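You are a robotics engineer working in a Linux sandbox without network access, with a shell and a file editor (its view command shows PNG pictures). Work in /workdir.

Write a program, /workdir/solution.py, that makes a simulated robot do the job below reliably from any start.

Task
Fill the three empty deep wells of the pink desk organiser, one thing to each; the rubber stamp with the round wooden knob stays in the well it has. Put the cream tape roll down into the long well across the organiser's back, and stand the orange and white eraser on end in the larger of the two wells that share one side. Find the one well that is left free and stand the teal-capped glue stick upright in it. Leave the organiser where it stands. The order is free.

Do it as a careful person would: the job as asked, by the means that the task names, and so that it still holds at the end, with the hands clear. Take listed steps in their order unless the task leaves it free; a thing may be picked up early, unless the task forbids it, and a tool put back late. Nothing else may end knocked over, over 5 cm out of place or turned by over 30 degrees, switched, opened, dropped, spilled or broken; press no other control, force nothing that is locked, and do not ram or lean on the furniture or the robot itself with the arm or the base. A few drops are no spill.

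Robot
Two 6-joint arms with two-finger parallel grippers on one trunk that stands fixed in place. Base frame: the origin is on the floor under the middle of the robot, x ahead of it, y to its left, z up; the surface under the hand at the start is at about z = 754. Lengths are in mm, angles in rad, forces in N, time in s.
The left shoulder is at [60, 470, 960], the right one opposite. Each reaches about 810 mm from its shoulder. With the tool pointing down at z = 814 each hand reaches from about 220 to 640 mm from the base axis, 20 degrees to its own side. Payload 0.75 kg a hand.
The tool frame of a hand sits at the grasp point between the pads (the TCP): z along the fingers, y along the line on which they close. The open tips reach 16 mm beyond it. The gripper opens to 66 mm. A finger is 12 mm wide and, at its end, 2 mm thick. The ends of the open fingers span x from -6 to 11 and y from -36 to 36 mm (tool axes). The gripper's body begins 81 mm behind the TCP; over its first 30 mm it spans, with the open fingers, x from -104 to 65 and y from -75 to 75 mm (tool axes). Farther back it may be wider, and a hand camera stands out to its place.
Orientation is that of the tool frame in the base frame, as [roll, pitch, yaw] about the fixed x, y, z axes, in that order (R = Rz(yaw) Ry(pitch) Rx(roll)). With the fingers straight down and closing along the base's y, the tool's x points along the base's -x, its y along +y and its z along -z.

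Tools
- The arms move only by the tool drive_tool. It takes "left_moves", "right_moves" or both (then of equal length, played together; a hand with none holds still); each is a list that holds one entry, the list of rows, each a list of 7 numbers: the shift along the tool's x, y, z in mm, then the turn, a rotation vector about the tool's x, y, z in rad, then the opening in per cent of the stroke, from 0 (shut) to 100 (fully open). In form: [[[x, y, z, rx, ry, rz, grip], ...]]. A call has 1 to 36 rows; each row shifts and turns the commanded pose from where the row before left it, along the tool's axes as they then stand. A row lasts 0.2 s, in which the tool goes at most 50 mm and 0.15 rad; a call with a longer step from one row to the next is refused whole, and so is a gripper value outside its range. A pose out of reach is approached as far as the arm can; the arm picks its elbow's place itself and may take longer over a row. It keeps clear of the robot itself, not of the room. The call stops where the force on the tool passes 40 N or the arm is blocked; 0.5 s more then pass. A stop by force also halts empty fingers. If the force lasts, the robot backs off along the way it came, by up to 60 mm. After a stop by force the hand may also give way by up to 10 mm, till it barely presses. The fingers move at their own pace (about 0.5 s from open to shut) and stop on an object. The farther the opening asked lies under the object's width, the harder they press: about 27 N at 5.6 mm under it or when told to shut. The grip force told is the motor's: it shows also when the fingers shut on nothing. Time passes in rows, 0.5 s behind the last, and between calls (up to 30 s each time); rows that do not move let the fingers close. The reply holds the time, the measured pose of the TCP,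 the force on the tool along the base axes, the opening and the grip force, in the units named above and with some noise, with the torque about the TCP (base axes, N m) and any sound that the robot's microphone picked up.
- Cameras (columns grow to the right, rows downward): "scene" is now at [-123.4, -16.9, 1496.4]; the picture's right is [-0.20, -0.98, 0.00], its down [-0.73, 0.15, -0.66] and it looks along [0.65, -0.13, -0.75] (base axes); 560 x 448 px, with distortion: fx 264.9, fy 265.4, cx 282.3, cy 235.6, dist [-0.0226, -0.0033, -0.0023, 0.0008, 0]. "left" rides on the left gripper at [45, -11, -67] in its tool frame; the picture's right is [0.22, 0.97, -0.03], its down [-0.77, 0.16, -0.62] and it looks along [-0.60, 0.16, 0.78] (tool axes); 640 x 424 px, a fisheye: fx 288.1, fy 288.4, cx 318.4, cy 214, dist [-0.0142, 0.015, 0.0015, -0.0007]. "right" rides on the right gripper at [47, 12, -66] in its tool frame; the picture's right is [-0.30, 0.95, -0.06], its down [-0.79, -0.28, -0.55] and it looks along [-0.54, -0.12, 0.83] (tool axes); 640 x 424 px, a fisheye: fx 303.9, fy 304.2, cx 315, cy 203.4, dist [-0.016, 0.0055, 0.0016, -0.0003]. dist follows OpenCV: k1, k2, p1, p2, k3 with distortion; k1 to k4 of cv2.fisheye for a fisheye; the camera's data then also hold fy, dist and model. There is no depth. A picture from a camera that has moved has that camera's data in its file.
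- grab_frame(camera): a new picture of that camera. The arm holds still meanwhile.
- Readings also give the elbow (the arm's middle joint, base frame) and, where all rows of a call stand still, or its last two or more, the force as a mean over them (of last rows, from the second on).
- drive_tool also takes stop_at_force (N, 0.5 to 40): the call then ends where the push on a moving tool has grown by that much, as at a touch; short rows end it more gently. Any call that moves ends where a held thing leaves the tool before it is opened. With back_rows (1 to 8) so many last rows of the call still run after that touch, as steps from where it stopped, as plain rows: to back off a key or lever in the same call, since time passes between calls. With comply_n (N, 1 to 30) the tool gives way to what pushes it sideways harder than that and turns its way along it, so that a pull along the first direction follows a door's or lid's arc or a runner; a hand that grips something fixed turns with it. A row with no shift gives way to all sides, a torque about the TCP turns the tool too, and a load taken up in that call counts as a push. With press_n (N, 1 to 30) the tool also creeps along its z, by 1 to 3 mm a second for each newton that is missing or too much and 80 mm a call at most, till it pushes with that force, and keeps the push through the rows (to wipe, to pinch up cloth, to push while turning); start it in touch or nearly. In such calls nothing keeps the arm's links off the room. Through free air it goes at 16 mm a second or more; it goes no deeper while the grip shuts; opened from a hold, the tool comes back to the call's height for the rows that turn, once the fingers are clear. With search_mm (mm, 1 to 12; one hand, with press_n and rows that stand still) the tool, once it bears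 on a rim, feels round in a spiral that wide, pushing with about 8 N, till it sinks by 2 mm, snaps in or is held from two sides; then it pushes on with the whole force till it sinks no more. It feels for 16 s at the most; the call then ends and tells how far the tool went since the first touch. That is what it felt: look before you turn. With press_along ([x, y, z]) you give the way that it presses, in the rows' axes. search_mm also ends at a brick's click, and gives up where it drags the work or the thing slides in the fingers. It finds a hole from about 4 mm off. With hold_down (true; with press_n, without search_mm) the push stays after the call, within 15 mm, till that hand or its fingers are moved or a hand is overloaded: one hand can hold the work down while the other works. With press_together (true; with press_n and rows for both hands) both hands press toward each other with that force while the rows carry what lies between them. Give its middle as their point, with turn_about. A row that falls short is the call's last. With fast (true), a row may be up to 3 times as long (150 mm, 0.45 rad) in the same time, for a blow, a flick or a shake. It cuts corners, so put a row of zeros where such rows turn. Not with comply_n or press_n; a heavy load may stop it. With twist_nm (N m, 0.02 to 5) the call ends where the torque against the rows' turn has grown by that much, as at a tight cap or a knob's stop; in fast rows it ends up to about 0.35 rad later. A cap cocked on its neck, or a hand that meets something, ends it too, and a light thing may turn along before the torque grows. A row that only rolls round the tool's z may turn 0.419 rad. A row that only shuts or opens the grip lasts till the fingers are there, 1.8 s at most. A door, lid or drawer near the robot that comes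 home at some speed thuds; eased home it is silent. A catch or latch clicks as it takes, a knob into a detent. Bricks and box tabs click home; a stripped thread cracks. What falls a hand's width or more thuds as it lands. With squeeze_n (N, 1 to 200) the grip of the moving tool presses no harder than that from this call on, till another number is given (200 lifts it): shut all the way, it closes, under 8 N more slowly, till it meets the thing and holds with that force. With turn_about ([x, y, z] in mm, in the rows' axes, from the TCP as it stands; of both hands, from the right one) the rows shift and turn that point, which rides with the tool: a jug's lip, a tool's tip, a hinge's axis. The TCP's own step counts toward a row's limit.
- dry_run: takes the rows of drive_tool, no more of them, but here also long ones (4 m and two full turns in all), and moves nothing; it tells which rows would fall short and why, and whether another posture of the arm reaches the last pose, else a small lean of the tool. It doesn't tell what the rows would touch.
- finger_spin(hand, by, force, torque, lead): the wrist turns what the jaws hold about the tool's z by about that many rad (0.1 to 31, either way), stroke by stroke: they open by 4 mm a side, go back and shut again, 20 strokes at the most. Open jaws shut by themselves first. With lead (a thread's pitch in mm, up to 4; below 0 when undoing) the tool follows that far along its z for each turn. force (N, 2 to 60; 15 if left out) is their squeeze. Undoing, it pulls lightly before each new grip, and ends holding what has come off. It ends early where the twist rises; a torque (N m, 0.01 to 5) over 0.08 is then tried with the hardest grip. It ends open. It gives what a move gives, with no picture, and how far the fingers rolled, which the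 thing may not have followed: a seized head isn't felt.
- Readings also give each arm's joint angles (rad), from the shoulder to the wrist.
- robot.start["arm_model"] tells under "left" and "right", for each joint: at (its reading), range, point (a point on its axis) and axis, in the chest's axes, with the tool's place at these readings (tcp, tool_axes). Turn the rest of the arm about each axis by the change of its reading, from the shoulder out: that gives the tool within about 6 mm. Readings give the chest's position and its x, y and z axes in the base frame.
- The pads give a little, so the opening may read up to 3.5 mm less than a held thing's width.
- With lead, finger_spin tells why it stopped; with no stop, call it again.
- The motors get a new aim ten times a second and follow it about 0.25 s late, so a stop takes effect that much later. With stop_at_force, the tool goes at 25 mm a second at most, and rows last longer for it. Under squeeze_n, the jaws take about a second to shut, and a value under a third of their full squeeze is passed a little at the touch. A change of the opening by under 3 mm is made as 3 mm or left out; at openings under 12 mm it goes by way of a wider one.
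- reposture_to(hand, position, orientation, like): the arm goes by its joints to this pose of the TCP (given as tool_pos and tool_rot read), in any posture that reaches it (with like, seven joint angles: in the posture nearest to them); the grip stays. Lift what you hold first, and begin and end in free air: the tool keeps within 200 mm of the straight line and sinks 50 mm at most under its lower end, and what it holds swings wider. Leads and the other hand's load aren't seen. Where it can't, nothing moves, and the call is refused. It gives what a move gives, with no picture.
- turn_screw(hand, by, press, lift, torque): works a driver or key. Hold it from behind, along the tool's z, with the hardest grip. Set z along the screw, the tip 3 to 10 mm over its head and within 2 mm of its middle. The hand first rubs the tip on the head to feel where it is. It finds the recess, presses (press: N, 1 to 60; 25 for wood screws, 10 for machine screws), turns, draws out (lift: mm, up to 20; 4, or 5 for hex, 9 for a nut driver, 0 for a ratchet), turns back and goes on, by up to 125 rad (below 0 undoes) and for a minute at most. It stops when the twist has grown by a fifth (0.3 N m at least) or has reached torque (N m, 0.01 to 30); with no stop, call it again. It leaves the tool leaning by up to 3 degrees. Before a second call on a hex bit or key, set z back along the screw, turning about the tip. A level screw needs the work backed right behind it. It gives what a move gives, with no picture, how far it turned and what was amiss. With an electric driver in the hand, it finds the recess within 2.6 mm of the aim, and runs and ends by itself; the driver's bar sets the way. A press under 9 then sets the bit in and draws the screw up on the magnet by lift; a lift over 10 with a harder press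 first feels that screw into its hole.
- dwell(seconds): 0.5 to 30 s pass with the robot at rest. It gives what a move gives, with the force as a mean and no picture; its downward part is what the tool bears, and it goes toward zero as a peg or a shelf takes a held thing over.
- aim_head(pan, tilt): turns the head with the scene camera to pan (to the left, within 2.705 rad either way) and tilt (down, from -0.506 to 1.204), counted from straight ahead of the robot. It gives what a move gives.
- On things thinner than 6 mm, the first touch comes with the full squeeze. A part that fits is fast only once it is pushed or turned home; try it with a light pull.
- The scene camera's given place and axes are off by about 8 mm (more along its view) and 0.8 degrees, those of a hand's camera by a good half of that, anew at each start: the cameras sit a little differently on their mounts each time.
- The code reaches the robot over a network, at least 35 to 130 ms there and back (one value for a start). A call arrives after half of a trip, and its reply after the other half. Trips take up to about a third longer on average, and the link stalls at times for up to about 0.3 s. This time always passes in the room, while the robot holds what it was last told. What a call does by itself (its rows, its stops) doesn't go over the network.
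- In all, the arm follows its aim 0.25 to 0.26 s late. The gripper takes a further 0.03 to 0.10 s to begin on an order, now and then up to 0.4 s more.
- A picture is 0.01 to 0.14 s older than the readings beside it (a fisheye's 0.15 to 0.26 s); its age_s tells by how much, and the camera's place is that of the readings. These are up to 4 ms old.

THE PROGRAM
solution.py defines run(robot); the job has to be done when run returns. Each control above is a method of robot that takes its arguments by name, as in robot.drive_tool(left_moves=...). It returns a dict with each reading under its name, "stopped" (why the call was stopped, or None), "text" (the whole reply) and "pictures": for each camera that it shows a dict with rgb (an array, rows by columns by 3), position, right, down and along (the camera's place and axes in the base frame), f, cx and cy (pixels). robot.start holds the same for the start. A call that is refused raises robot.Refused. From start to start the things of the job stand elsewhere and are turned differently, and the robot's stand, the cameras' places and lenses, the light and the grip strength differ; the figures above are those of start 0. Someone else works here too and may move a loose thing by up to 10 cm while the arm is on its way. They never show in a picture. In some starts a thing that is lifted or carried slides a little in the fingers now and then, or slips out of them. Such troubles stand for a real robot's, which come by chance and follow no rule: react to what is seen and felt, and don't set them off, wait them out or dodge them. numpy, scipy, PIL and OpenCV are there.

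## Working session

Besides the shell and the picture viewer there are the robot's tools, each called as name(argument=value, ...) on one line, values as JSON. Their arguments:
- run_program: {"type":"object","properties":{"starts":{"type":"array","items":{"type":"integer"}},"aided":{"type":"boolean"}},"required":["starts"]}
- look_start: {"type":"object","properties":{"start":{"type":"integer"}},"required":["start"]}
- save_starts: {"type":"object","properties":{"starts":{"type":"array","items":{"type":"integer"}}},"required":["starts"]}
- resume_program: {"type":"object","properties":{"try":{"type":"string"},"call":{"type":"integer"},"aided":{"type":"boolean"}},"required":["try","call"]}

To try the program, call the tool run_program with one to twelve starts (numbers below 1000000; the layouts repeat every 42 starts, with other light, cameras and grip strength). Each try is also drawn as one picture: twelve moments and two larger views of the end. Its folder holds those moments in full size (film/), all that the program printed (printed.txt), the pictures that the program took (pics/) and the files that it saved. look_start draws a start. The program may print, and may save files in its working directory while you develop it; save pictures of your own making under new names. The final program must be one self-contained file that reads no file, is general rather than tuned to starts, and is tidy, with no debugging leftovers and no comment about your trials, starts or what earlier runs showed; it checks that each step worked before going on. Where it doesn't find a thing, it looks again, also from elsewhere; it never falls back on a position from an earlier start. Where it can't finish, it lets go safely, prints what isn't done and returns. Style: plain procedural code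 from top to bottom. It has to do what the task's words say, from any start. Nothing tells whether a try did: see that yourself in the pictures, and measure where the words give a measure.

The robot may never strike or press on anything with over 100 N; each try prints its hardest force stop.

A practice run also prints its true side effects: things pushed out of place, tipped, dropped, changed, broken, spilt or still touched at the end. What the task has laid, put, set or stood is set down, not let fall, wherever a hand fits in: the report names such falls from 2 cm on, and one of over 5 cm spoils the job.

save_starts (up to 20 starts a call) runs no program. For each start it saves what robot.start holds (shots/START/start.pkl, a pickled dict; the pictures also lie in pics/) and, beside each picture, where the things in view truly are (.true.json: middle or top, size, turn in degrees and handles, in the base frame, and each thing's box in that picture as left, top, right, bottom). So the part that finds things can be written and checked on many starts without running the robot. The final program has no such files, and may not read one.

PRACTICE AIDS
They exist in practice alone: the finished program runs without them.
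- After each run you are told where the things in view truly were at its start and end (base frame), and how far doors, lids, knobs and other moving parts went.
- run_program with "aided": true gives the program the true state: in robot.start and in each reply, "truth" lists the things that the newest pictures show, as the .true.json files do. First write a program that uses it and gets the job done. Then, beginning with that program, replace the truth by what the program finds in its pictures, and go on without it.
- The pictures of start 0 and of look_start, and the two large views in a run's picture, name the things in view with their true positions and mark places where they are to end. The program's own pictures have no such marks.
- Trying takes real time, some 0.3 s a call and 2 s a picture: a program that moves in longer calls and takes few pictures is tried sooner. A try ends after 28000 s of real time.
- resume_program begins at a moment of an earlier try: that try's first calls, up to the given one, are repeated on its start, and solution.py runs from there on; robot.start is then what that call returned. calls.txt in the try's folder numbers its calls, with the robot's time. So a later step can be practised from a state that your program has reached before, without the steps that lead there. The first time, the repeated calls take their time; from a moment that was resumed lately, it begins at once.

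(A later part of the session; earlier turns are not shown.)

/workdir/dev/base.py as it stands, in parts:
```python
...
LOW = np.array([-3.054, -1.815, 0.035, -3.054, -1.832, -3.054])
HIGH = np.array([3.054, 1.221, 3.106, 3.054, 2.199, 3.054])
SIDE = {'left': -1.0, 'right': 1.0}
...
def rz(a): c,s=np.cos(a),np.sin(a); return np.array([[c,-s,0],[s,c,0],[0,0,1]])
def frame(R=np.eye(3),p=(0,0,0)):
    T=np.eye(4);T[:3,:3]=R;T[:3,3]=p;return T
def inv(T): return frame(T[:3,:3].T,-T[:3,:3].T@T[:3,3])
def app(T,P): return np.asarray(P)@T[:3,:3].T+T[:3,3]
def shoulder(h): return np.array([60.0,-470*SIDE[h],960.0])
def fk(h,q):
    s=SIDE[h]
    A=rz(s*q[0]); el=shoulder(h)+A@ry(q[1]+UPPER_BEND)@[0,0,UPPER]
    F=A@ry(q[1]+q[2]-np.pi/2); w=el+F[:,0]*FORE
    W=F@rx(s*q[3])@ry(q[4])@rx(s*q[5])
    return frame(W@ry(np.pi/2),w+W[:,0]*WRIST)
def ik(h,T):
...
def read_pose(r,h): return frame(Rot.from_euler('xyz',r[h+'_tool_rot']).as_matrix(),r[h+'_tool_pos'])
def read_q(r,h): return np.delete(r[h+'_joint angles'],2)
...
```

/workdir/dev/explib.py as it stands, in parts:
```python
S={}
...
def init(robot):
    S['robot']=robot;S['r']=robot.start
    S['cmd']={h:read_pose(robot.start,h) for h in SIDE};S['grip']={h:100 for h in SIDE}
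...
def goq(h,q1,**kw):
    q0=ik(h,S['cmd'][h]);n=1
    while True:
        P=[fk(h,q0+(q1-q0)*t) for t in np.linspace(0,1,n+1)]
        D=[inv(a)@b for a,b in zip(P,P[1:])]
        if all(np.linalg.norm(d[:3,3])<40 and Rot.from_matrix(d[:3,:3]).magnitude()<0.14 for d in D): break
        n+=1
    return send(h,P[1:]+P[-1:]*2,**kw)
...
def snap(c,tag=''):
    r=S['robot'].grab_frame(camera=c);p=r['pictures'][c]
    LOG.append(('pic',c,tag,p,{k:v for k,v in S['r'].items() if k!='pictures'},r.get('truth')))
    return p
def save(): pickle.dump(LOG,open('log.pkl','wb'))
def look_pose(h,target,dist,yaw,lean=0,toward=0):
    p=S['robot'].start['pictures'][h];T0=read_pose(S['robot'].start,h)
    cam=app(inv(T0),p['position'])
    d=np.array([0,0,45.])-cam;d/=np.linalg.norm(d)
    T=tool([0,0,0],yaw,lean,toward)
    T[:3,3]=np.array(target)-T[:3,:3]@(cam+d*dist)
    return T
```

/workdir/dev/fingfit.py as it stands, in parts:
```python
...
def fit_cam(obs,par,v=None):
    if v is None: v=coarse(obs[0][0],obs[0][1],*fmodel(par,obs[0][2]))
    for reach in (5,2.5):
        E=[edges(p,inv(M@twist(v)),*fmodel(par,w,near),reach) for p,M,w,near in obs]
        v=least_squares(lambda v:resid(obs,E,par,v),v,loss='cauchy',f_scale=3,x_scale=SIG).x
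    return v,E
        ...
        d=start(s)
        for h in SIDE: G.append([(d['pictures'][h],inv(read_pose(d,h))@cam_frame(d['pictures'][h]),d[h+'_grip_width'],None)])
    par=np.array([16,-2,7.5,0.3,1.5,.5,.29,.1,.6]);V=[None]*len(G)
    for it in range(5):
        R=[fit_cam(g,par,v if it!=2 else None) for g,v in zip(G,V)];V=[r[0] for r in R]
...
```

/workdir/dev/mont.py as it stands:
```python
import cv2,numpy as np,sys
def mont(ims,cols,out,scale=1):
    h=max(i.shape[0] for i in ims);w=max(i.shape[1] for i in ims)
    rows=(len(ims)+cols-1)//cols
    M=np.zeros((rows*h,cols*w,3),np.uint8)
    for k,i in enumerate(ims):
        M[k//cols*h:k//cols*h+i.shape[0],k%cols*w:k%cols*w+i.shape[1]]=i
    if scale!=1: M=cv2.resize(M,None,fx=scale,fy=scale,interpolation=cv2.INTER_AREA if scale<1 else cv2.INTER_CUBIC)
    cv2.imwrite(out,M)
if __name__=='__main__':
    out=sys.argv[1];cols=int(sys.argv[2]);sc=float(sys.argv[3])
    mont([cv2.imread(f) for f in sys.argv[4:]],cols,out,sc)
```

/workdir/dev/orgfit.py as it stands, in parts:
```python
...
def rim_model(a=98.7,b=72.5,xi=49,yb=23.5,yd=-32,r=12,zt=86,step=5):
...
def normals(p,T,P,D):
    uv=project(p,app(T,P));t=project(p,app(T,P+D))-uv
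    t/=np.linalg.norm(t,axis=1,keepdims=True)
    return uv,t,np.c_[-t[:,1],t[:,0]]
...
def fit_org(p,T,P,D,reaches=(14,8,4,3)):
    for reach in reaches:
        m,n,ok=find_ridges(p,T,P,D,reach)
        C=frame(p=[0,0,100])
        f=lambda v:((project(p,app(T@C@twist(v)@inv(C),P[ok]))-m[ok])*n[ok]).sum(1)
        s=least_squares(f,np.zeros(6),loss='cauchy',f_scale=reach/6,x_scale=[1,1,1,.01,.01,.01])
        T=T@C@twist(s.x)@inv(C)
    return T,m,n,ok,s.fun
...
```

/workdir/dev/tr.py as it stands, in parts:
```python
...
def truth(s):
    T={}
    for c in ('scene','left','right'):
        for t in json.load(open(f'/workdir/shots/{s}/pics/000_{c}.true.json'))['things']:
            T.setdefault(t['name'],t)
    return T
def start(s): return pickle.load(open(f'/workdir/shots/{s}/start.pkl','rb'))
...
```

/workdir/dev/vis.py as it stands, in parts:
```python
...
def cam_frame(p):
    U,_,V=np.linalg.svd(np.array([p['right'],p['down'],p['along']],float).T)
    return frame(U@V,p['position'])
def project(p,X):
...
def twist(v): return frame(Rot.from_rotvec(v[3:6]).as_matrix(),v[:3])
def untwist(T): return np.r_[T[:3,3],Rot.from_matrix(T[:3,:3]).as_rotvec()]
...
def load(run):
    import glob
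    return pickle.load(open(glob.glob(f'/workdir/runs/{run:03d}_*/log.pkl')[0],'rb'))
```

```bash
cd /workdir/dev; sed -i 's/par=np.array(\[16,-2,7.5,0.3,1.5,.5,.29,.1,.6\])/par=np.array([16,-1.6,8.2,0,2.05,.351,.205,.095,.425])/; s/for it in range(5)/for it in range(2)/; s/^    print(\[int(r.*$//' fingfit.py; python3 fingfit.py; cat > t.py <<'E'
from fingfit import *
par=np.array([16,-1.6,8.2,0,2.05,.351,.205,.095,.425])
F=[e for e in load(7) if e[0]=='pic' and e[2]=='hand'][:8]
def corners(d,w,s):
    return np.array([[x,s*(w/2+y),16-d] for x in (-1.6-.351*d,8.2+.205*d) for y in (.095*d,2.05+.425*d)])
from scipy.optimize import minimize
def sil(e,T):
    m=np.zeros((424,640),np.uint8)
    for s in (-1,1):
        uv=project(e[3],app(T,np.vstack([corners(0,19.9,s),corners(36,19.9,s)])))
        cv2.fillConvexPoly(m,cv2.convexHull((uv*16).astype(np.int32)),255,cv2.LINE_AA,4)
    return m
tips=[]
for e in F:
    g=e[3]['rgb'].mean(2)[100:200,285:420]<100
    x=np.where(g.any(0))[0][0];tips.append((x+285,np.where(g[:,x])[0].mean()+100))
print(tips)
def TT(e,v): 
    P=read_pose(e[4],'left');C=frame(p=P[:3,3]);return inv(cam_frame(e[3]))@C@twist(v)@inv(C)@P
def cost(v):
    c=0
    for e in F:
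        T=TT(e,v*[1,1,1,.01,.01,.01]);m=sil(e,T)/255.;dark=np.clip((140-e[3]['rgb'].mean(2))/90,0,1)
        c+=((m-dark)[100:205,285:335]**2).sum()
    return c+ (v[3:]**2).sum()*.5
v=minimize(cost,[-6,14,0,0,0,0],method='Powell').x;print(v,cost(v));v=v*[1,1,1,.01,.01,.01]
def rect(e,ax,sg,sc=5,zr=(-130,30),ur=(-70,70)):
    T=TT(e,v)
    Z,U=np.meshgrid(np.arange(*zr,1/sc),np.arange(*ur,1/sc));d=np.clip(16-Z,0,None)
    P=np.stack([U,sg*(10+np.minimum(2.05+.425*d,28)),Z] if ax=='x' else [np.maximum(-1.6-.351*d,-27) if sg<0 else np.minimum(8.2+.205*d,27),U,Z],-1)
    uv=project(e[3],app(T,P)).astype(np.float32)
    g=(255*(e[3]['rgb'][...,::-1]/255.)**0.55).astype(np.uint8)
    im=cv2.remap(g,uv[...,0],uv[...,1],cv2.INTER_CUBIC)
    for z in range(*zr,10):
        for u in range(*ur,10): cv2.circle(im,((z-zr[0])*sc,(u-ur[0])*sc),2 if z==0 or u==0 else 1,(0,0,255),-1)
        cv2.putText(im,str(z),((z-zr[0])*sc-10,12),0,.4,(255,0,0))
    for u in range(*ur,10): cv2.putText(im,ax+str(u),(im.shape[1]-45,(u-ur[0])*sc+4),0,.4,(255,0,0))
    return im
mont([rect(F[0],'y',-1),rect(F[2],'x',-1)],2,'m1.png')
E
python3 t.py
```

```text
[15.873 -1.53   8.258  0.016  2.026  0.353  0.205  0.096  0.425] 0.1 0.28
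[15.855 -1.53   8.261  0.025  2.035  0.352  0.205  0.096  0.425] 0.108 0.287
sd [0.372 0.335 0.335 0.022 0.06  0.002 0.001 0.001 0.003]
[ 0.0592 -0.0856  0.3028 -0.0002  0.0014  0.0007] [2.8971 2.8606 5.079  0.0048 0.0059 0.0064] [ 9.0477  6.2536 12.7041  0.0134  0.0343  0.0301]
[[ 1.1439 -2.2105 -3.5848  0.0094  0.0087 -0.0046]
 [-1.8722 -1.6735 -1.3163  0.0083  0.0064 -0.0058]] [[ 1.9574 -2.3616 -3.0888  0.0077  0.0032 -0.0031]
 [-1.2029 -2.0027 -1.3139  0.0037  0.0007 -0.0035]]
[ 50.56498982 -13.38820288 -68.45278645] [5.62541903 5.09346745 4.24984695] [ 37.27624206 -25.50095123 -78.53556617] [ 63.11303076  -3.19522507 -60.45917163] [ 50.07636049  13.32221399 -67.77482484]
[(np.int64(311), np.float64(152.5)), (np.int64(307), np.float64(156.0)), (np.int64(304), np.float64(155.0)), (np.int64(306), np.float64(168.0)), (np.int64(306), np.float64(148.5)), (np.int64(312), np.float64(171.5)), (np.int64(307), np.float64(163.0)), (np.int64(305), np.float64(160.5))]
[-12.60412382  13.60843881   0.6064747    5.64379467   2.77070664   3.47158014] 250.48106289371492
```

View /workdir/dev/m1.png

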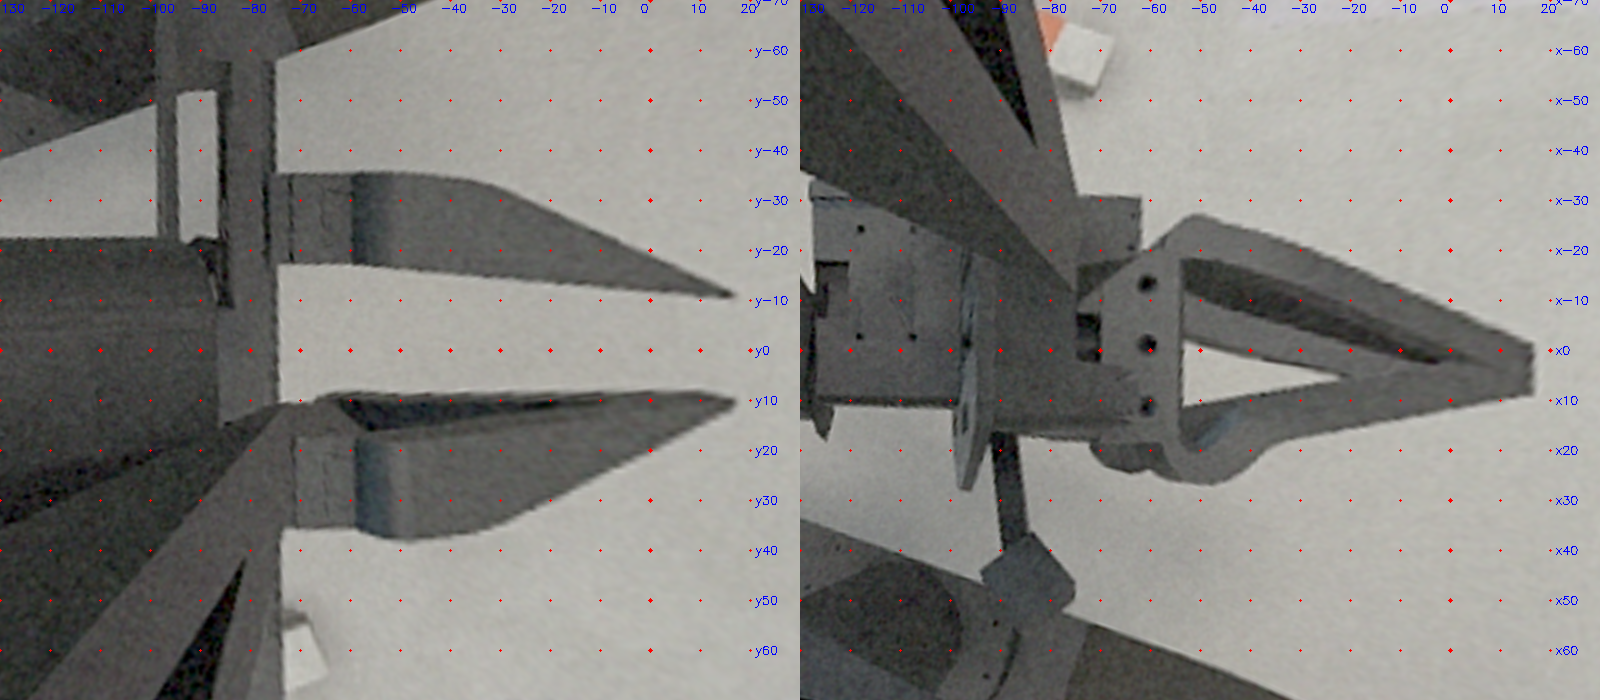

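```bash
cd /workdir/dev; cat >> tr.py <<'E'
def org_pose(s):
    from base import frame,rz
    T=truth(s);w=T['pink organiser small well'];R=rz(np.radians(w['yaw']))
    c=np.array(w['top'])-R@[-73.5,-52.4,4]
    if 'desk organiser' in T: c[:2]=T['desk organiser']['centre'][:2]
    return frame(R,c)
E
cat > t.py <<'E'
from vis import *
from tr import *
from mont import mont
ims=[]
for s in range(42):
    p=start(s)['pictures']['scene'];O=org_pose(s);k=3.5
    X,Y=np.meshgrid(np.arange(-500,400,k),np.arange(400,-500,-k))
    uv=project(p,app(inv(cam_frame(p))@O,np.stack([X,Y,0*X],-1))).astype(np.float32)
    im=cv2.remap((255*(p['rgb'][...,::-1]/255.)**0.7).astype(np.uint8),uv[...,0],uv[...,1],cv2.INTER_LINEAR)
    f=lambda x,y:(int((x+500)/k),int((400-y)/k))
    cv2.rectangle(im,f(-100,-74),f(100,74),(0,255,0))
    for x in range(-400,400,100):
        for y in range(-400,400,100): cv2.circle(im,f(x,y),0,(0,0,255))
    sh=app(inv(O),shoulder('left'));cv2.line(im,f(*sh[:2]),f(-73,48),(255,255,0))
    cv2.putText(im,str(s),(3,14),0,.5,(0,255,255));ims.append(im)
mont(ims,7,'m1.png')
E
python3 t.py
```

```text
(no output)
```

View /workdir/dev/m1.png

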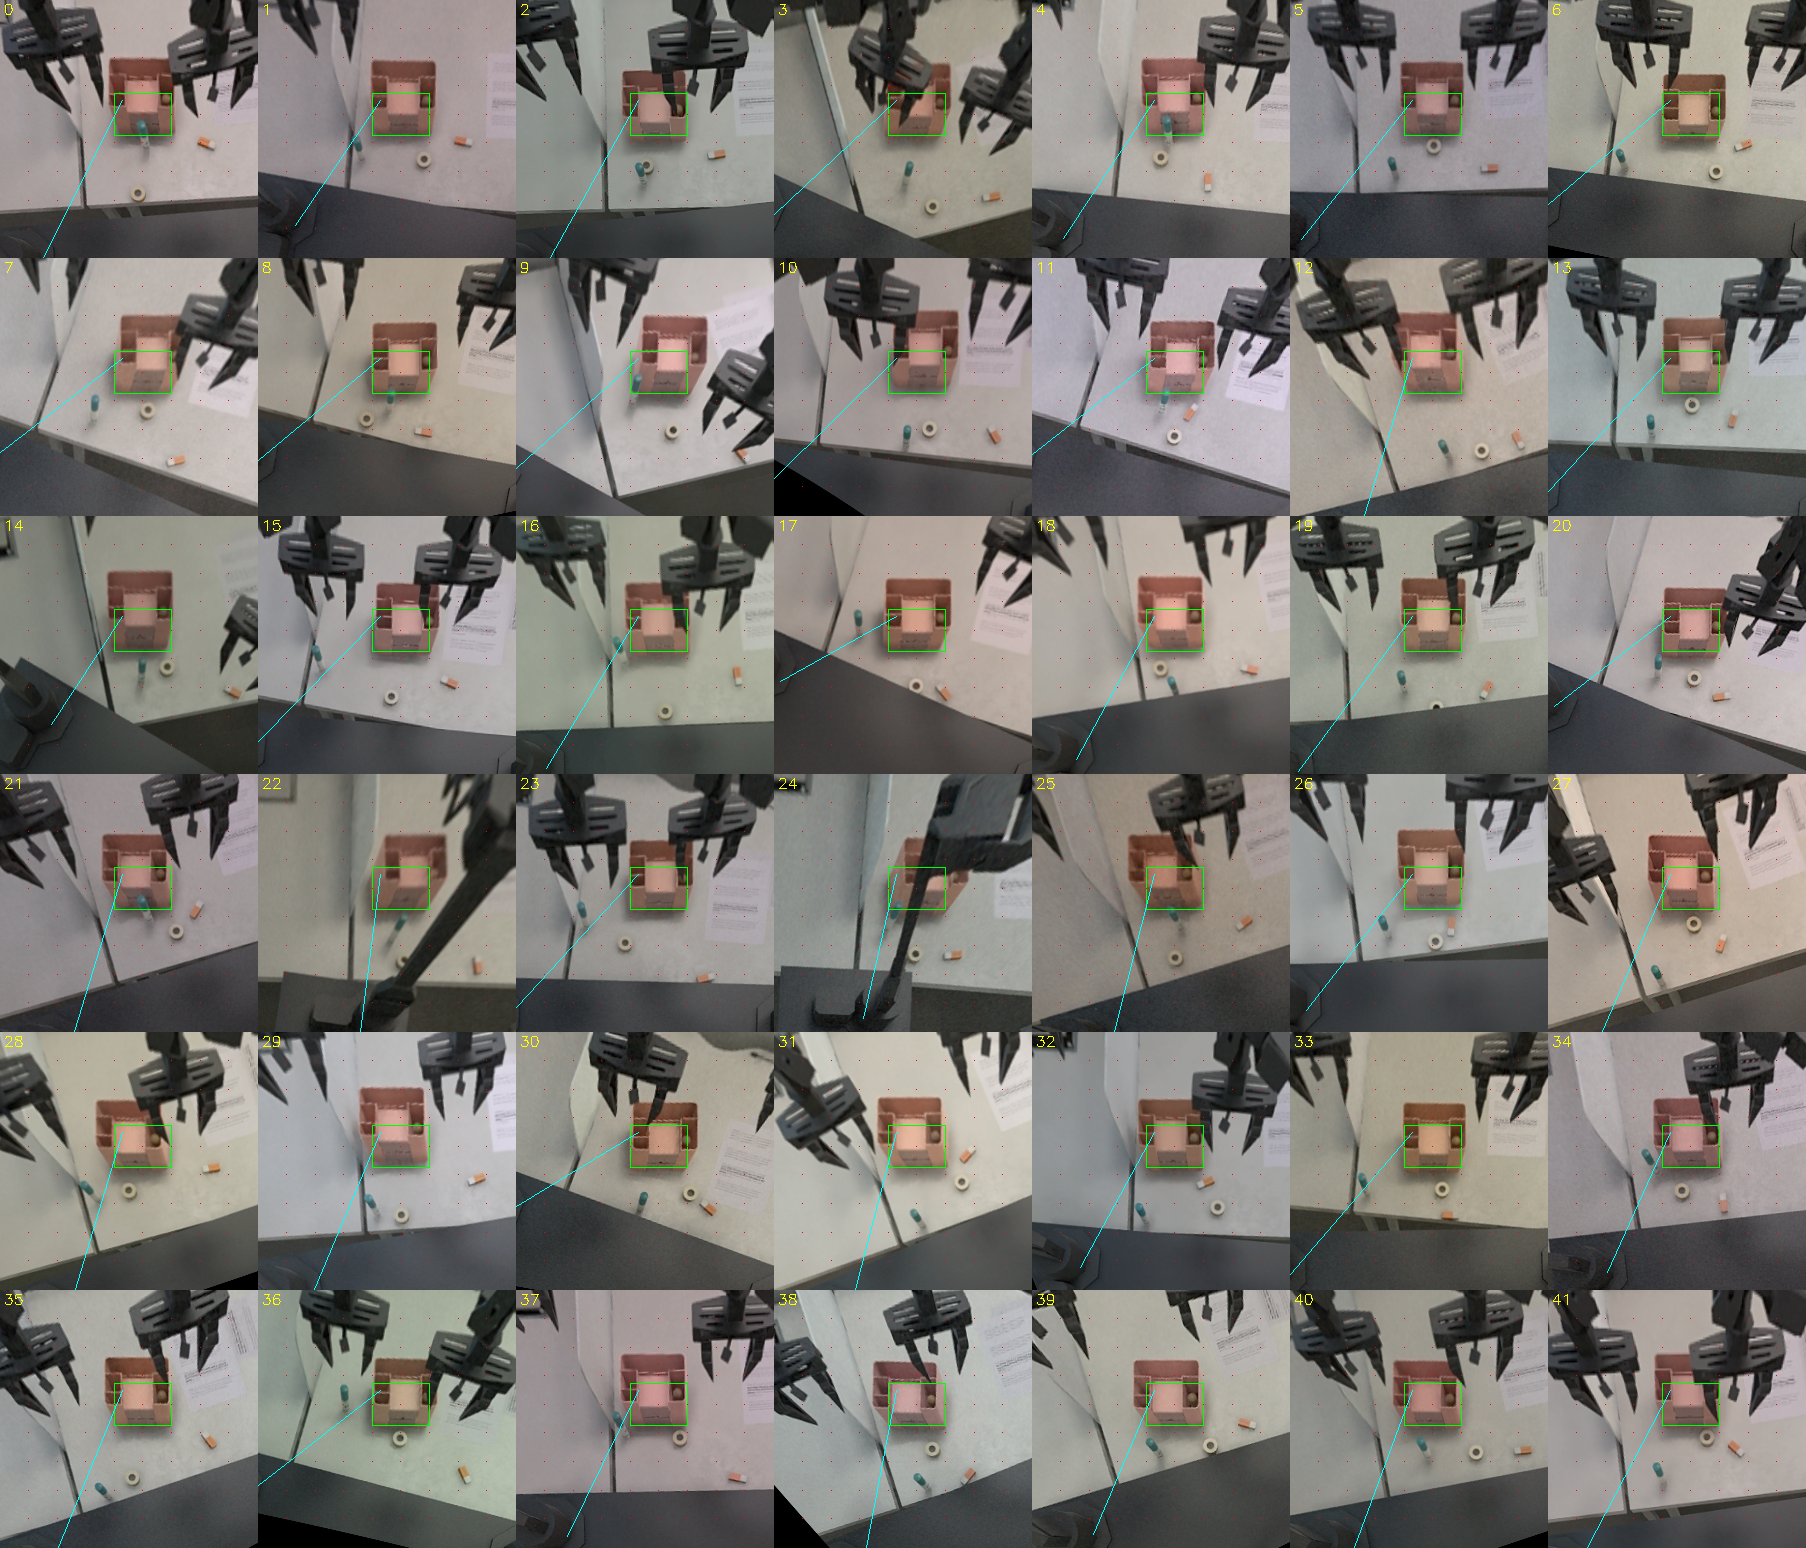

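```bash
cd /workdir/dev; cat > t.py <<'E'
from vis import *
from tr import *
from mont import mont
L=[e for e in load(5) if e[0]=='pic' and e[2]=='org'];Ts=pickle.load(open('Ts5.pkl','rb'))
def rect(p,T,ur,vr,k,step=50):
    U,V=np.meshgrid(np.arange(*ur,k),np.arange(vr[1],vr[0],-k))
    uv=project(p,app(T,np.stack([U,V,0*U],-1))).astype(np.float32)
    im=cv2.remap((255*(p['rgb'][...,::-1]/255.)**0.7).astype(np.uint8),uv[...,0],uv[...,1],cv2.INTER_LINEAR)
    f=lambda x,y:(int((x-ur[0])/k),int((vr[1]-y)/k))
    for x in range(*ur,step):
        for y in range(*vr,step): cv2.circle(im,f(x,y),1,(0,0,255),-1)
        cv2.putText(im,str(x),(f(x,0)[0]-10,10),0,.33,(0,255,255))
    for y in range(*vr,step): cv2.putText(im,str(y),(0,f(0,y)[1]+3),0,.33,(0,255,255))
    return im
from orgfit import *
P,D=rim_model(98.75,72.77,48.19,23.16,-32.96,13.19,92.08)
p=start(1)['pictures']['left'];O=org_pose(1);T=fit_org(p,inv(cam_frame(p))@O,P,D,(8,4,3))[0]
a=rect(p,T,(-350,50),(-450,450),1.5)
W=frame(np.array([[0,1,0],[0,0,1],[1,0,0.]]).T@np.eye(3),[0,0,0]);W=frame(rz(np.radians(-3.5)),[-163,0,0])@W
b=np.vstack([rect(L[0][3],Ts[0]@W,(-200,550),(-50,400),1.5),rect(L[7][3],Ts[7]@W,(-200,550),(-50,400),1.5)])
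p=start(24)['pictures']['scene'];c=rect(p,inv(cam_frame(p))@frame(p=[0,0,833]),(-250,350),(0,900),1.5)
p=start(24)['pictures']['left'];d=rect(p,inv(cam_frame(p))@frame(p=[0,0,833]),(-50,350),(0,900),1.5)
p=start(14)['pictures']['scene'];e=rect(p,inv(cam_frame(p))@frame(p=[0,0,833]),(-50,350),(-300,600),1.5)
cv2.imwrite('m1.png',np.hstack([a,b,c,d,e]))
E
python3 t.py
```

```text
(no output)
```

View /workdir/dev/m1.png

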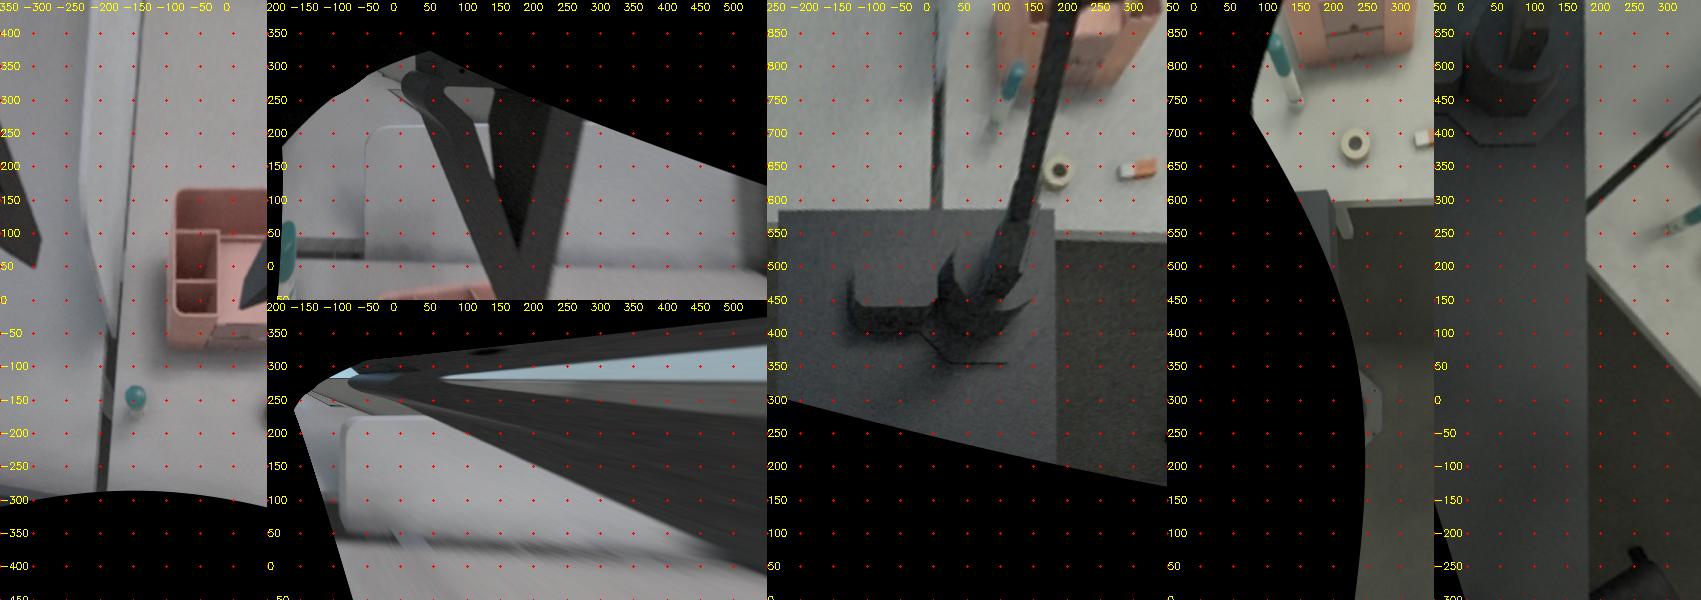

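```bash
cd /workdir; cat > dev/e3.py <<'E'
def run(robot):
    init(robot)
    T={t['name']:t for t in robot.start['truth']}
    o=T['desk organiser'];c=np.array(o['centre'])+[0,0,50];z0=o['foot_top_z'][0]
    rng=np.random.default_rng(int(c[0]))
    body=np.array([[x,y,z] for x,z in ((-104,-81),(70,-60),(0,16)) for y in (-75,75)],float);body[4:,1]/=2
    for h in ('left','right'):
        oth='left' if h=='right' else 'right'
        goq(oth,np.array([0.3,-0.5,1.8,0,1.75,0.3]))
        n=0
        for k in range(20000):
            sh=shoulder(h);head=np.arctan2(c[1]-sh[1],c[0]-sh[0])
            P=look_pose(h,c+rng.normal(0,35,3)*[1,1,0],rng.uniform(170,380),rng.uniform(-3.1,3.1),rng.uniform(0,0.9),head+rng.normal(0,0.9))
            q=ik(h,P)
            if q is None or (q<LOW+.1).any() or (q>HIGH-.1).any() or q[4]<0.3 or q[2]<0.5 or abs(q[3])>1.3: continue
            q0=ik(h,S['cmd'][h]);ok=True
            for t in np.linspace(0,1,15):
                B=app(fk(h,q0+(q-q0)*t),body)
                lim=np.where((B[:,1]>c[1]+60)&(B[:,0]>c[0]-200),z0+245,z0+135)
                if (B[:,2]<lim).any() and t>0: ok=False
            if not ok: continue
            goq(h,q);snap(h,'org');n+=1
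            if n%3==0:
                for _ in range(2):
                    q=q+rng.normal(0,0.012,6);goq(h,q)
                snap(h,'org')
            if n==18: break
        q=ik(h,S['cmd'][h]);q[1]-=0.35;goq(h,q)
    save()
E
cat dev/base.py dev/explib.py dev/e3.py > solution.py
```

```text
(no output)
```

run_program(starts=[8,6,26], aided=true)

```text
start 8: the program ran to its end; ended at 183 s after 112 calls; force stops 0; side effects: none; picture: runs/008_start8/film.png
truly, at the start (base frame, mm): tape roll middle [271.0, 117.0, 765.0], turned 53.0 degrees; glue stick middle [319.0, 47.0, 805.0], turned 61.0 degrees; pink organiser small well top [395.0, 94.0, 761.0], turned -79.0 degrees; eraser middle [265.0, -85.0, 762.0], turned 90.0 degrees; upper drawer of the pink organiser middle [427.0, 26.0, 813.0], slid to 0.0 (shut 0.0, open 72.0); rubber stamp middle [453.0, -44.0, 800.0], turned 11.0 degrees; desk organiser middle [460.0, 32.0, 807.0], turned -79.0 degrees; lower drawer of the pink organiser middle [427.0, 26.0, 773.0], slid to 0.0 (shut 0.0, open 72.0); printed sheet middle [601.0, -281.0, 757.0], its own corners [[455.0, -172.0, 757.0], [450.0, -382.0, 758.0], [747.0, -388.0, 765.0], [752.0, -179.0, 757.0]], 100% lying open
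truly, at the end (base frame, mm): tape roll middle [271.0, 117.0, 765.0], turned 53.0 degrees; glue stick middle [319.0, 47.0, 805.0], turned 61.0 degrees; pink organiser small well top [395.0, 94.0, 761.0], turned -79.0 degrees; eraser middle [265.0, -85.0, 762.0], turned 90.0 degrees
truly, parts that move: upper drawer of the pink organiser slides from 0 (shut) to 72 (open) mm: 0 at the start, 0 to 0 on the way, 0 at the end; lower drawer of the pink organiser slides from 0 (shut) to 72 (open) mm: 0 at the start, 0 to 0 on the way, 0 at the end

start 6: the program ran to its end; ended at 199 s after 112 calls; force stops 0; side effects: none; picture: runs/008_start6/film.png
truly, at the start (base frame, mm): tape roll middle [273.0, -115.0, 751.0], turned 86.0 degrees; glue stick middle [250.0, 206.0, 791.0], turned 90.0 degrees; pink organiser small well top [390.0, 61.0, 747.0], turned -83.0 degrees; eraser middle [382.0, -200.0, 749.0], turned 118.0 degrees; upper drawer of the pink organiser middle [418.0, -10.0, 799.0], slid to 0.0 (shut 0.0, open 72.0); rubber stamp middle [438.0, -81.0, 786.0], turned 7.0 degrees; desk organiser middle [451.0, -6.0, 793.0], turned -83.0 degrees; lower drawer of the pink organiser middle [418.0, -10.0, 759.0], slid to 0.0 (shut 0.0, open 72.0); printed sheet middle [578.0, -297.0, 744.0], its own corners [[425.0, -199.0, 743.0], [435.0, -409.0, 745.0], [731.0, -394.0, 752.0], [722.0, -185.0, 743.0]], 100% lying open
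truly, at the end (base frame, mm): tape roll middle [273.0, -115.0, 751.0], turned 86.0 degrees; pink organiser long well top [499.0, 0.0, 747.0], turned -83.0 degrees; glue stick middle [250.0, 206.0, 791.0], turned 90.0 degrees; pink organiser small well top [390.0, 61.0, 747.0], turned -83.0 degrees; eraser middle [382.0, -200.0, 749.0], turned 118.0 degrees; upper drawer of the pink organiser middle [418.0, -10.0, 799.0], slid to 0.0 (shut 0.0, open 72.0); rubber stamp middle [438.0, -81.0, 786.0], turned 7.0 degrees
truly, parts that move: upper drawer of the pink organiser slides from 0 (shut) to 72 (open) mm: 0 at the start, 0 to 0 on the way, 0 at the end; lower drawer of the pink organiser slides from 0 (shut) to 72 (open) mm: 0 at the start, 0 to 0 on the way, 0 at the end

start 26: the program ran to its end; ended at 198 s after 114 calls; force stops 0; side effects: none; picture: runs/008_start26/film.png
truly, at the start (base frame, mm): tape roll middle [273.0, 15.0, 764.0], turned -17.0 degrees; glue stick middle [296.0, 173.0, 805.0], turned 37.0 degrees; pink organiser small well top [428.0, 96.0, 760.0], turned -91.0 degrees; eraser middle [325.0, -40.0, 762.0], turned 173.0 degrees; upper drawer of the pink organiser middle [446.0, 23.0, 813.0], slid to 0.0 (shut 0.0, open 72.0); rubber stamp middle [457.0, -50.0, 799.0], turned -1.0 degrees; desk organiser middle [480.0, 22.0, 806.0], turned -91.0 degrees; lower drawer of the pink organiser middle [446.0, 23.0, 773.0], slid to 0.0 (shut 0.0, open 72.0)
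truly, at the end (base frame, mm): tape roll middle [273.0, 15.0, 764.0], turned -17.0 degrees; glue stick middle [296.0, 173.0, 805.0], turned 37.0 degrees; pink organiser small well top [428.0, 96.0, 760.0], turned -91.0 degrees; eraser middle [325.0, -40.0, 762.0], turned 173.0 degrees; upper drawer of the pink organiser middle [446.0, 23.0, 813.0], slid to 0.0 (shut 0.0, open 72.0); rubber stamp middle [457.0, -50.0, 799.0], turned -1.0 degrees; desk organiser middle [480.0, 22.0, 806.0], turned -91.0 degrees; lower drawer of the pink organiser middle [446.0, 23.0, 773.0], slid to 0.0 (shut 0.0, open 72.0)
truly, parts that move: upper drawer of the pink organiser slides from 0 (shut) to 72 (open) mm: 0 at the start, 0 to 0 on the way, 0 at the end; lower drawer of the pink organiser slides from 0 (shut) to 72 (open) mm: 0 at the start, 0 to 0 on the way, 0 at the end
```

```bash
cd /workdir; mkdir -p src; cat > dev/org2.py <<'E'
from vis import *
import fingfit
from orgfit import rim_model,normals,profiles,find_ridges
RIM,RIMD=rim_model(98.75,72.77,48.19,23.16,-32.96,13.19,92.08)
FPAR=np.array([16,-1.55,8.25,0,2.05,.352,.205,.096,.425])
def coarse_org(p,T,span=54):
    rgb=p['rgb'].astype(np.float32);img=rgb[...,0]-0.55*rgb[...,1]
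    xx,xy,yy=[gaussian_filter(img,1.8,order=o) for o in ((0,2),(1,1),(2,0))]
    sm=gaussian_filter(rgb,(1.5,1.5,0));red=sm[...,0]>1.15*sm[...,1]+4
    lev=np.median(img[red]) if red.any() else 50
    maps=[]
    for a in np.arange(8)*np.pi/8:
        c,s=np.cos(a),np.sin(a);m=np.clip(-(c*c*xx+2*c*s*xy+s*s*yy)/(0.04*lev),0,1)*red
        maps.append(np.pad(cv2.blur(cv2.dilate(m.astype(np.float32),np.ones((3,3))),(3,3)),2*span))
    best=(-1,None)
    for turn in np.radians(np.arange(-10,10.1,2)):
        for sc in (0.93,0.965,1,1.035,1.07):
            U=T@frame(rz(turn));U[:3,3]+=(sc-1)*app(T,[0,0,100])
            uv,t,n=normals(p,U,RIM[::2],RIMD[::2]);b=np.round(np.arctan2(n[:,1],n[:,0])/(np.pi/8)).astype(int)%8
            acc=np.zeros((2*span+1,2*span+1),np.float32)
            for (u,v),k in zip(np.round(uv).astype(int),b):
                if -span<=u<640+span and -span<=v<424+span: acc+=maps[k][v+span:v+3*span+1,u+span:u+3*span+1]
            if acc.max()>best[0]: best=(acc.max(),U,uv+np.array(np.unravel_index(acc.argmax(),acc.shape))[::-1]-span)
    _,U,uv=best
    v=least_squares(lambda v:np.r_[(project(p,app(twist(v)@U,RIM[::2]))-uv).ravel()/10,v[:3]/8],np.zeros(6),x_scale=[1,1,1,.01,.01,.01]).x
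    return twist(v)@U
from orgfit import fit_org
if __name__=='__main__':
    import glob
    from tr import *
    out=[]
    for f in ['/workdir/runs/005_start1']+sorted(glob.glob('/workdir/runs/008_*')):
        s=int(f.split('start')[1]);O=org_pose(s);LOG=pickle.load(open(f+'/log.pkl','rb'))
        for h in SIDE:
            idx=[i for i,e in enumerate(LOG) if e[0]=='pic' and e[2]=='org' and e[1]==h]
            if not idx: continue
            L=[LOG[i] for i in idx]
            Ms=[inv(read_pose(e[4],h))@cam_frame(e[3]) for e in L]
            V=np.array([untwist(inv(Ms[0])@M@twist(fingfit.fit_cam([(e[3],M,e[4][h+'_grip_width'],None)],FPAR)[0])) for e,M in list(zip(L,Ms))[::2]])
            M=Ms[0]@twist(np.median(V,0));print(s,h,'mount',np.median(V,0).round(4),'sd',V.std(0).round(4),'given sd',np.std([untwist(inv(Ms[0])@m) for m in Ms],0).round(4))
            rec=[]
            for i,e in zip(idx,L):
                T0=inv(read_pose(e[4],h)@M)@O
                T,m,n,ok,r=fit_org(e[3],coarse_org(e[3],T0),RIM,RIMD,(6,3,3))
                rec.append(dict(T=T,n=int((np.abs(r)<.7).sum()),read=read_pose(e[4],h),cam=cam_frame(e[3]),cmd=LOG[i-1][2],force=e[4][h+'_force'],torque=e[4][h+'_torque']))
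            print([r['n'] for r in rec])
            out.append(dict(s=s,h=h,O=O,M=M,rec=rec,M0=Ms[0]@twist(np.mean([untwist(inv(Ms[0])@m) for m in Ms],0))))
    pickle.dump(out,open('cal.pkl','wb'))
E
cd dev; time python3 org2.py
cat > t.py <<'E'
from vis import *
import glob
np.set_printoptions(suppress=True,linewidth=200)
for f in sorted(glob.glob('/workdir/runs/008_*')):
    LOG=pickle.load(open(f+'/log.pkl','rb'))
    for h in SIDE:
        Mv=[e for e in LOG if e[0]=='move' and e[1]==h]
        qc=np.array([ik(h,e[2]) for e in Mv]);qr=np.array([read_q(e[3],h) for e in Mv]);d=np.diff(qc,axis=0);err=(qr-qc)[1:]*1000
        print(f[-7:],h,' | '.join(f"+{err[d[:,j]>.05,j].mean():5.1f}({err[d[:,j]>.05,j].std():.1f}) -{err[d[:,j]<-.05,j].mean():5.1f}({err[d[:,j]<-.05,j].std():.1f})" for j in range(6)), max(np.linalg.norm(e[3][h+'_force']) for e in Mv).round())
E
python3 t.py
```

```text
1 left mount [ 1.4018 -2.6199 -3.0566  0.007   0.0045 -0.0035] sd [0.118  0.0584 0.0617 0.0005 0.0011 0.0004] given sd [0.2001 0.2289 0.1362 0.0011 0.0012 0.0009]
[190, 194, 208, 178, 178, 186, 187, 193, 194, 203, 192, 188, 182]
26 left mount [ 3.0252 -0.5679  3.7934  0.0023  0.0053  0.0026] sd [0.0723 0.0595 0.0509 0.0007 0.0008 0.0003] given sd [0.1375 0.1238 0.1586 0.0006 0.0009 0.0006]
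[210, 206, 196, 194, 202, 206, 209, 210, 210, 210, 200, 200, 200, 172, 201, 206, 168, 159, 193, 193, 187, 199, 197, 188]
26 right mount [-0.7892  3.303  -2.9612 -0.0016 -0.002  -0.0053] sd [0.0781 0.1163 0.0369 0.0013 0.0008 0.0005] given sd [0.1195 0.1925 0.1901 0.0009 0.0008 0.0007]
[196, 170, 188, 192, 190, 210, 146, 150, 210, 174, 178, 192, 174, 197, 186, 183, 206, 195, 210, 210, 200, 182, 176, 191]
6 left mount [ 1.5164 -4.6588  1.9155  0.0089  0.0035  0.0028] sd [0.139  0.1121 0.0539 0.0013 0.0013 0.0005] given sd [0.2001 0.2069 0.1392 0.0007 0.0008 0.0008]
[190, 210, 209, 201, 205, 192, 183, 182, 207, 186, 207, 210, 206, 193, 196, 200, 209, 207, 188, 189, 200, 203, 208, 177]
6 right mount [ 2.8922 -2.1557 -8.9179  0.0054  0.0016 -0.0046] sd [0.2444 0.447  0.584  0.0034 0.0035 0.0015] given sd [0.1414 0.168  0.156  0.0006 0.0005 0.0006]
[209, 165, 191, 187, 203, 158, 209, 209, 175, 187, 168, 170, 181, 208, 207, 207, 184, 199, 210, 210, 196, 187, 183, 185]
8 left mount [ 0.2042 -0.7022 -3.9216 -0.0041  0.0062 -0.0003] sd [0.1453 0.0762 0.0598 0.0012 0.0013 0.0003] given sd [0.1408 0.1516 0.1101 0.0011 0.0007 0.0007]
[210, 208, 195, 200, 178, 210, 174, 152, 206, 176, 161, 165, 173, 199, 210, 208, 168, 210, 157, 138, 206, 194, 182, 174]
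8 right mount [-3.1524 -2.4189 -4.4206  0.0088 -0.004  -0.0041] sd [0.162  0.1059 0.0609 0.0012 0.0014 0.0004] given sd [0.0914 0.1224 0.1823 0.0009 0.0011 0.0007]
[182, 163, 178, 171, 188, 208, 187, 186, 170, 202, 202, 198, 182, 198, 174, 174, 165, 166, 162, 163, 206, 206, 177, 185]
start26 left +  0.8(2.4) -  1.9(3.3) | + -0.9(5.9) - 25.2(10.2) | + -5.3(5.2) - -5.0(11.0) | + -0.5(5.0) -  2.1(1.8) | +  3.0(6.7) -  6.0(4.0) | + -4.2(3.4) -  3.7(3.2) 31.0
start26 right + -3.6(1.5) -  0.9(2.8) | + -6.1(6.4) - 28.2(5.6) | + -9.9(5.3) -  0.8(10.6) | +  3.4(5.3) -  5.6(2.3) | +  3.8(5.9) - 10.7(4.3) | + -5.6(4.9) -  1.0(4.1) 35.0
_start6 left + -2.3(2.3) - -1.5(7.5) | + -1.9(12.6) - 22.5(9.2) | + -4.4(10.7) - -7.6(20.3) | +  1.8(2.4) -  1.0(6.0) | +  3.4(8.5) -  5.7(6.8) | + -3.3(4.3) - -0.7(9.5) 27.0
_start6 right + -3.5(2.5) - -0.5(4.8) | + -9.7(5.8) - 21.6(5.8) | + -3.0(2.3) -  5.1(6.2) | +  0.3(4.5) - -1.7(3.4) | +  2.8(3.9) -  6.9(3.2) | + -8.1(9.7) - -2.0(4.5) 34.0
_start8 left + -2.4(3.8) -  3.3(2.1) | +  0.4(7.3) - 26.4(11.3) | +-10.6(6.8) --12.1(14.0) | + -3.1(4.2) -  3.7(4.7) | +  5.0(7.5) -  8.5(5.3) | + -2.2(3.3) -  2.1(5.5) 35.0
_start8 right + -3.4(1.5) -  1.6(2.9) | + -8.5(4.2) - 28.0(4.1) | + -7.0(2.7) -  1.4(7.2) | + -0.6(5.6) -  5.3(2.7) | +  2.3(4.8) -  8.7(3.5) | + -4.8(4.3) - -1.9(5.5) 33.0
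real	0m23.285s
user	0m22.548s
sys	0m0.861s
```

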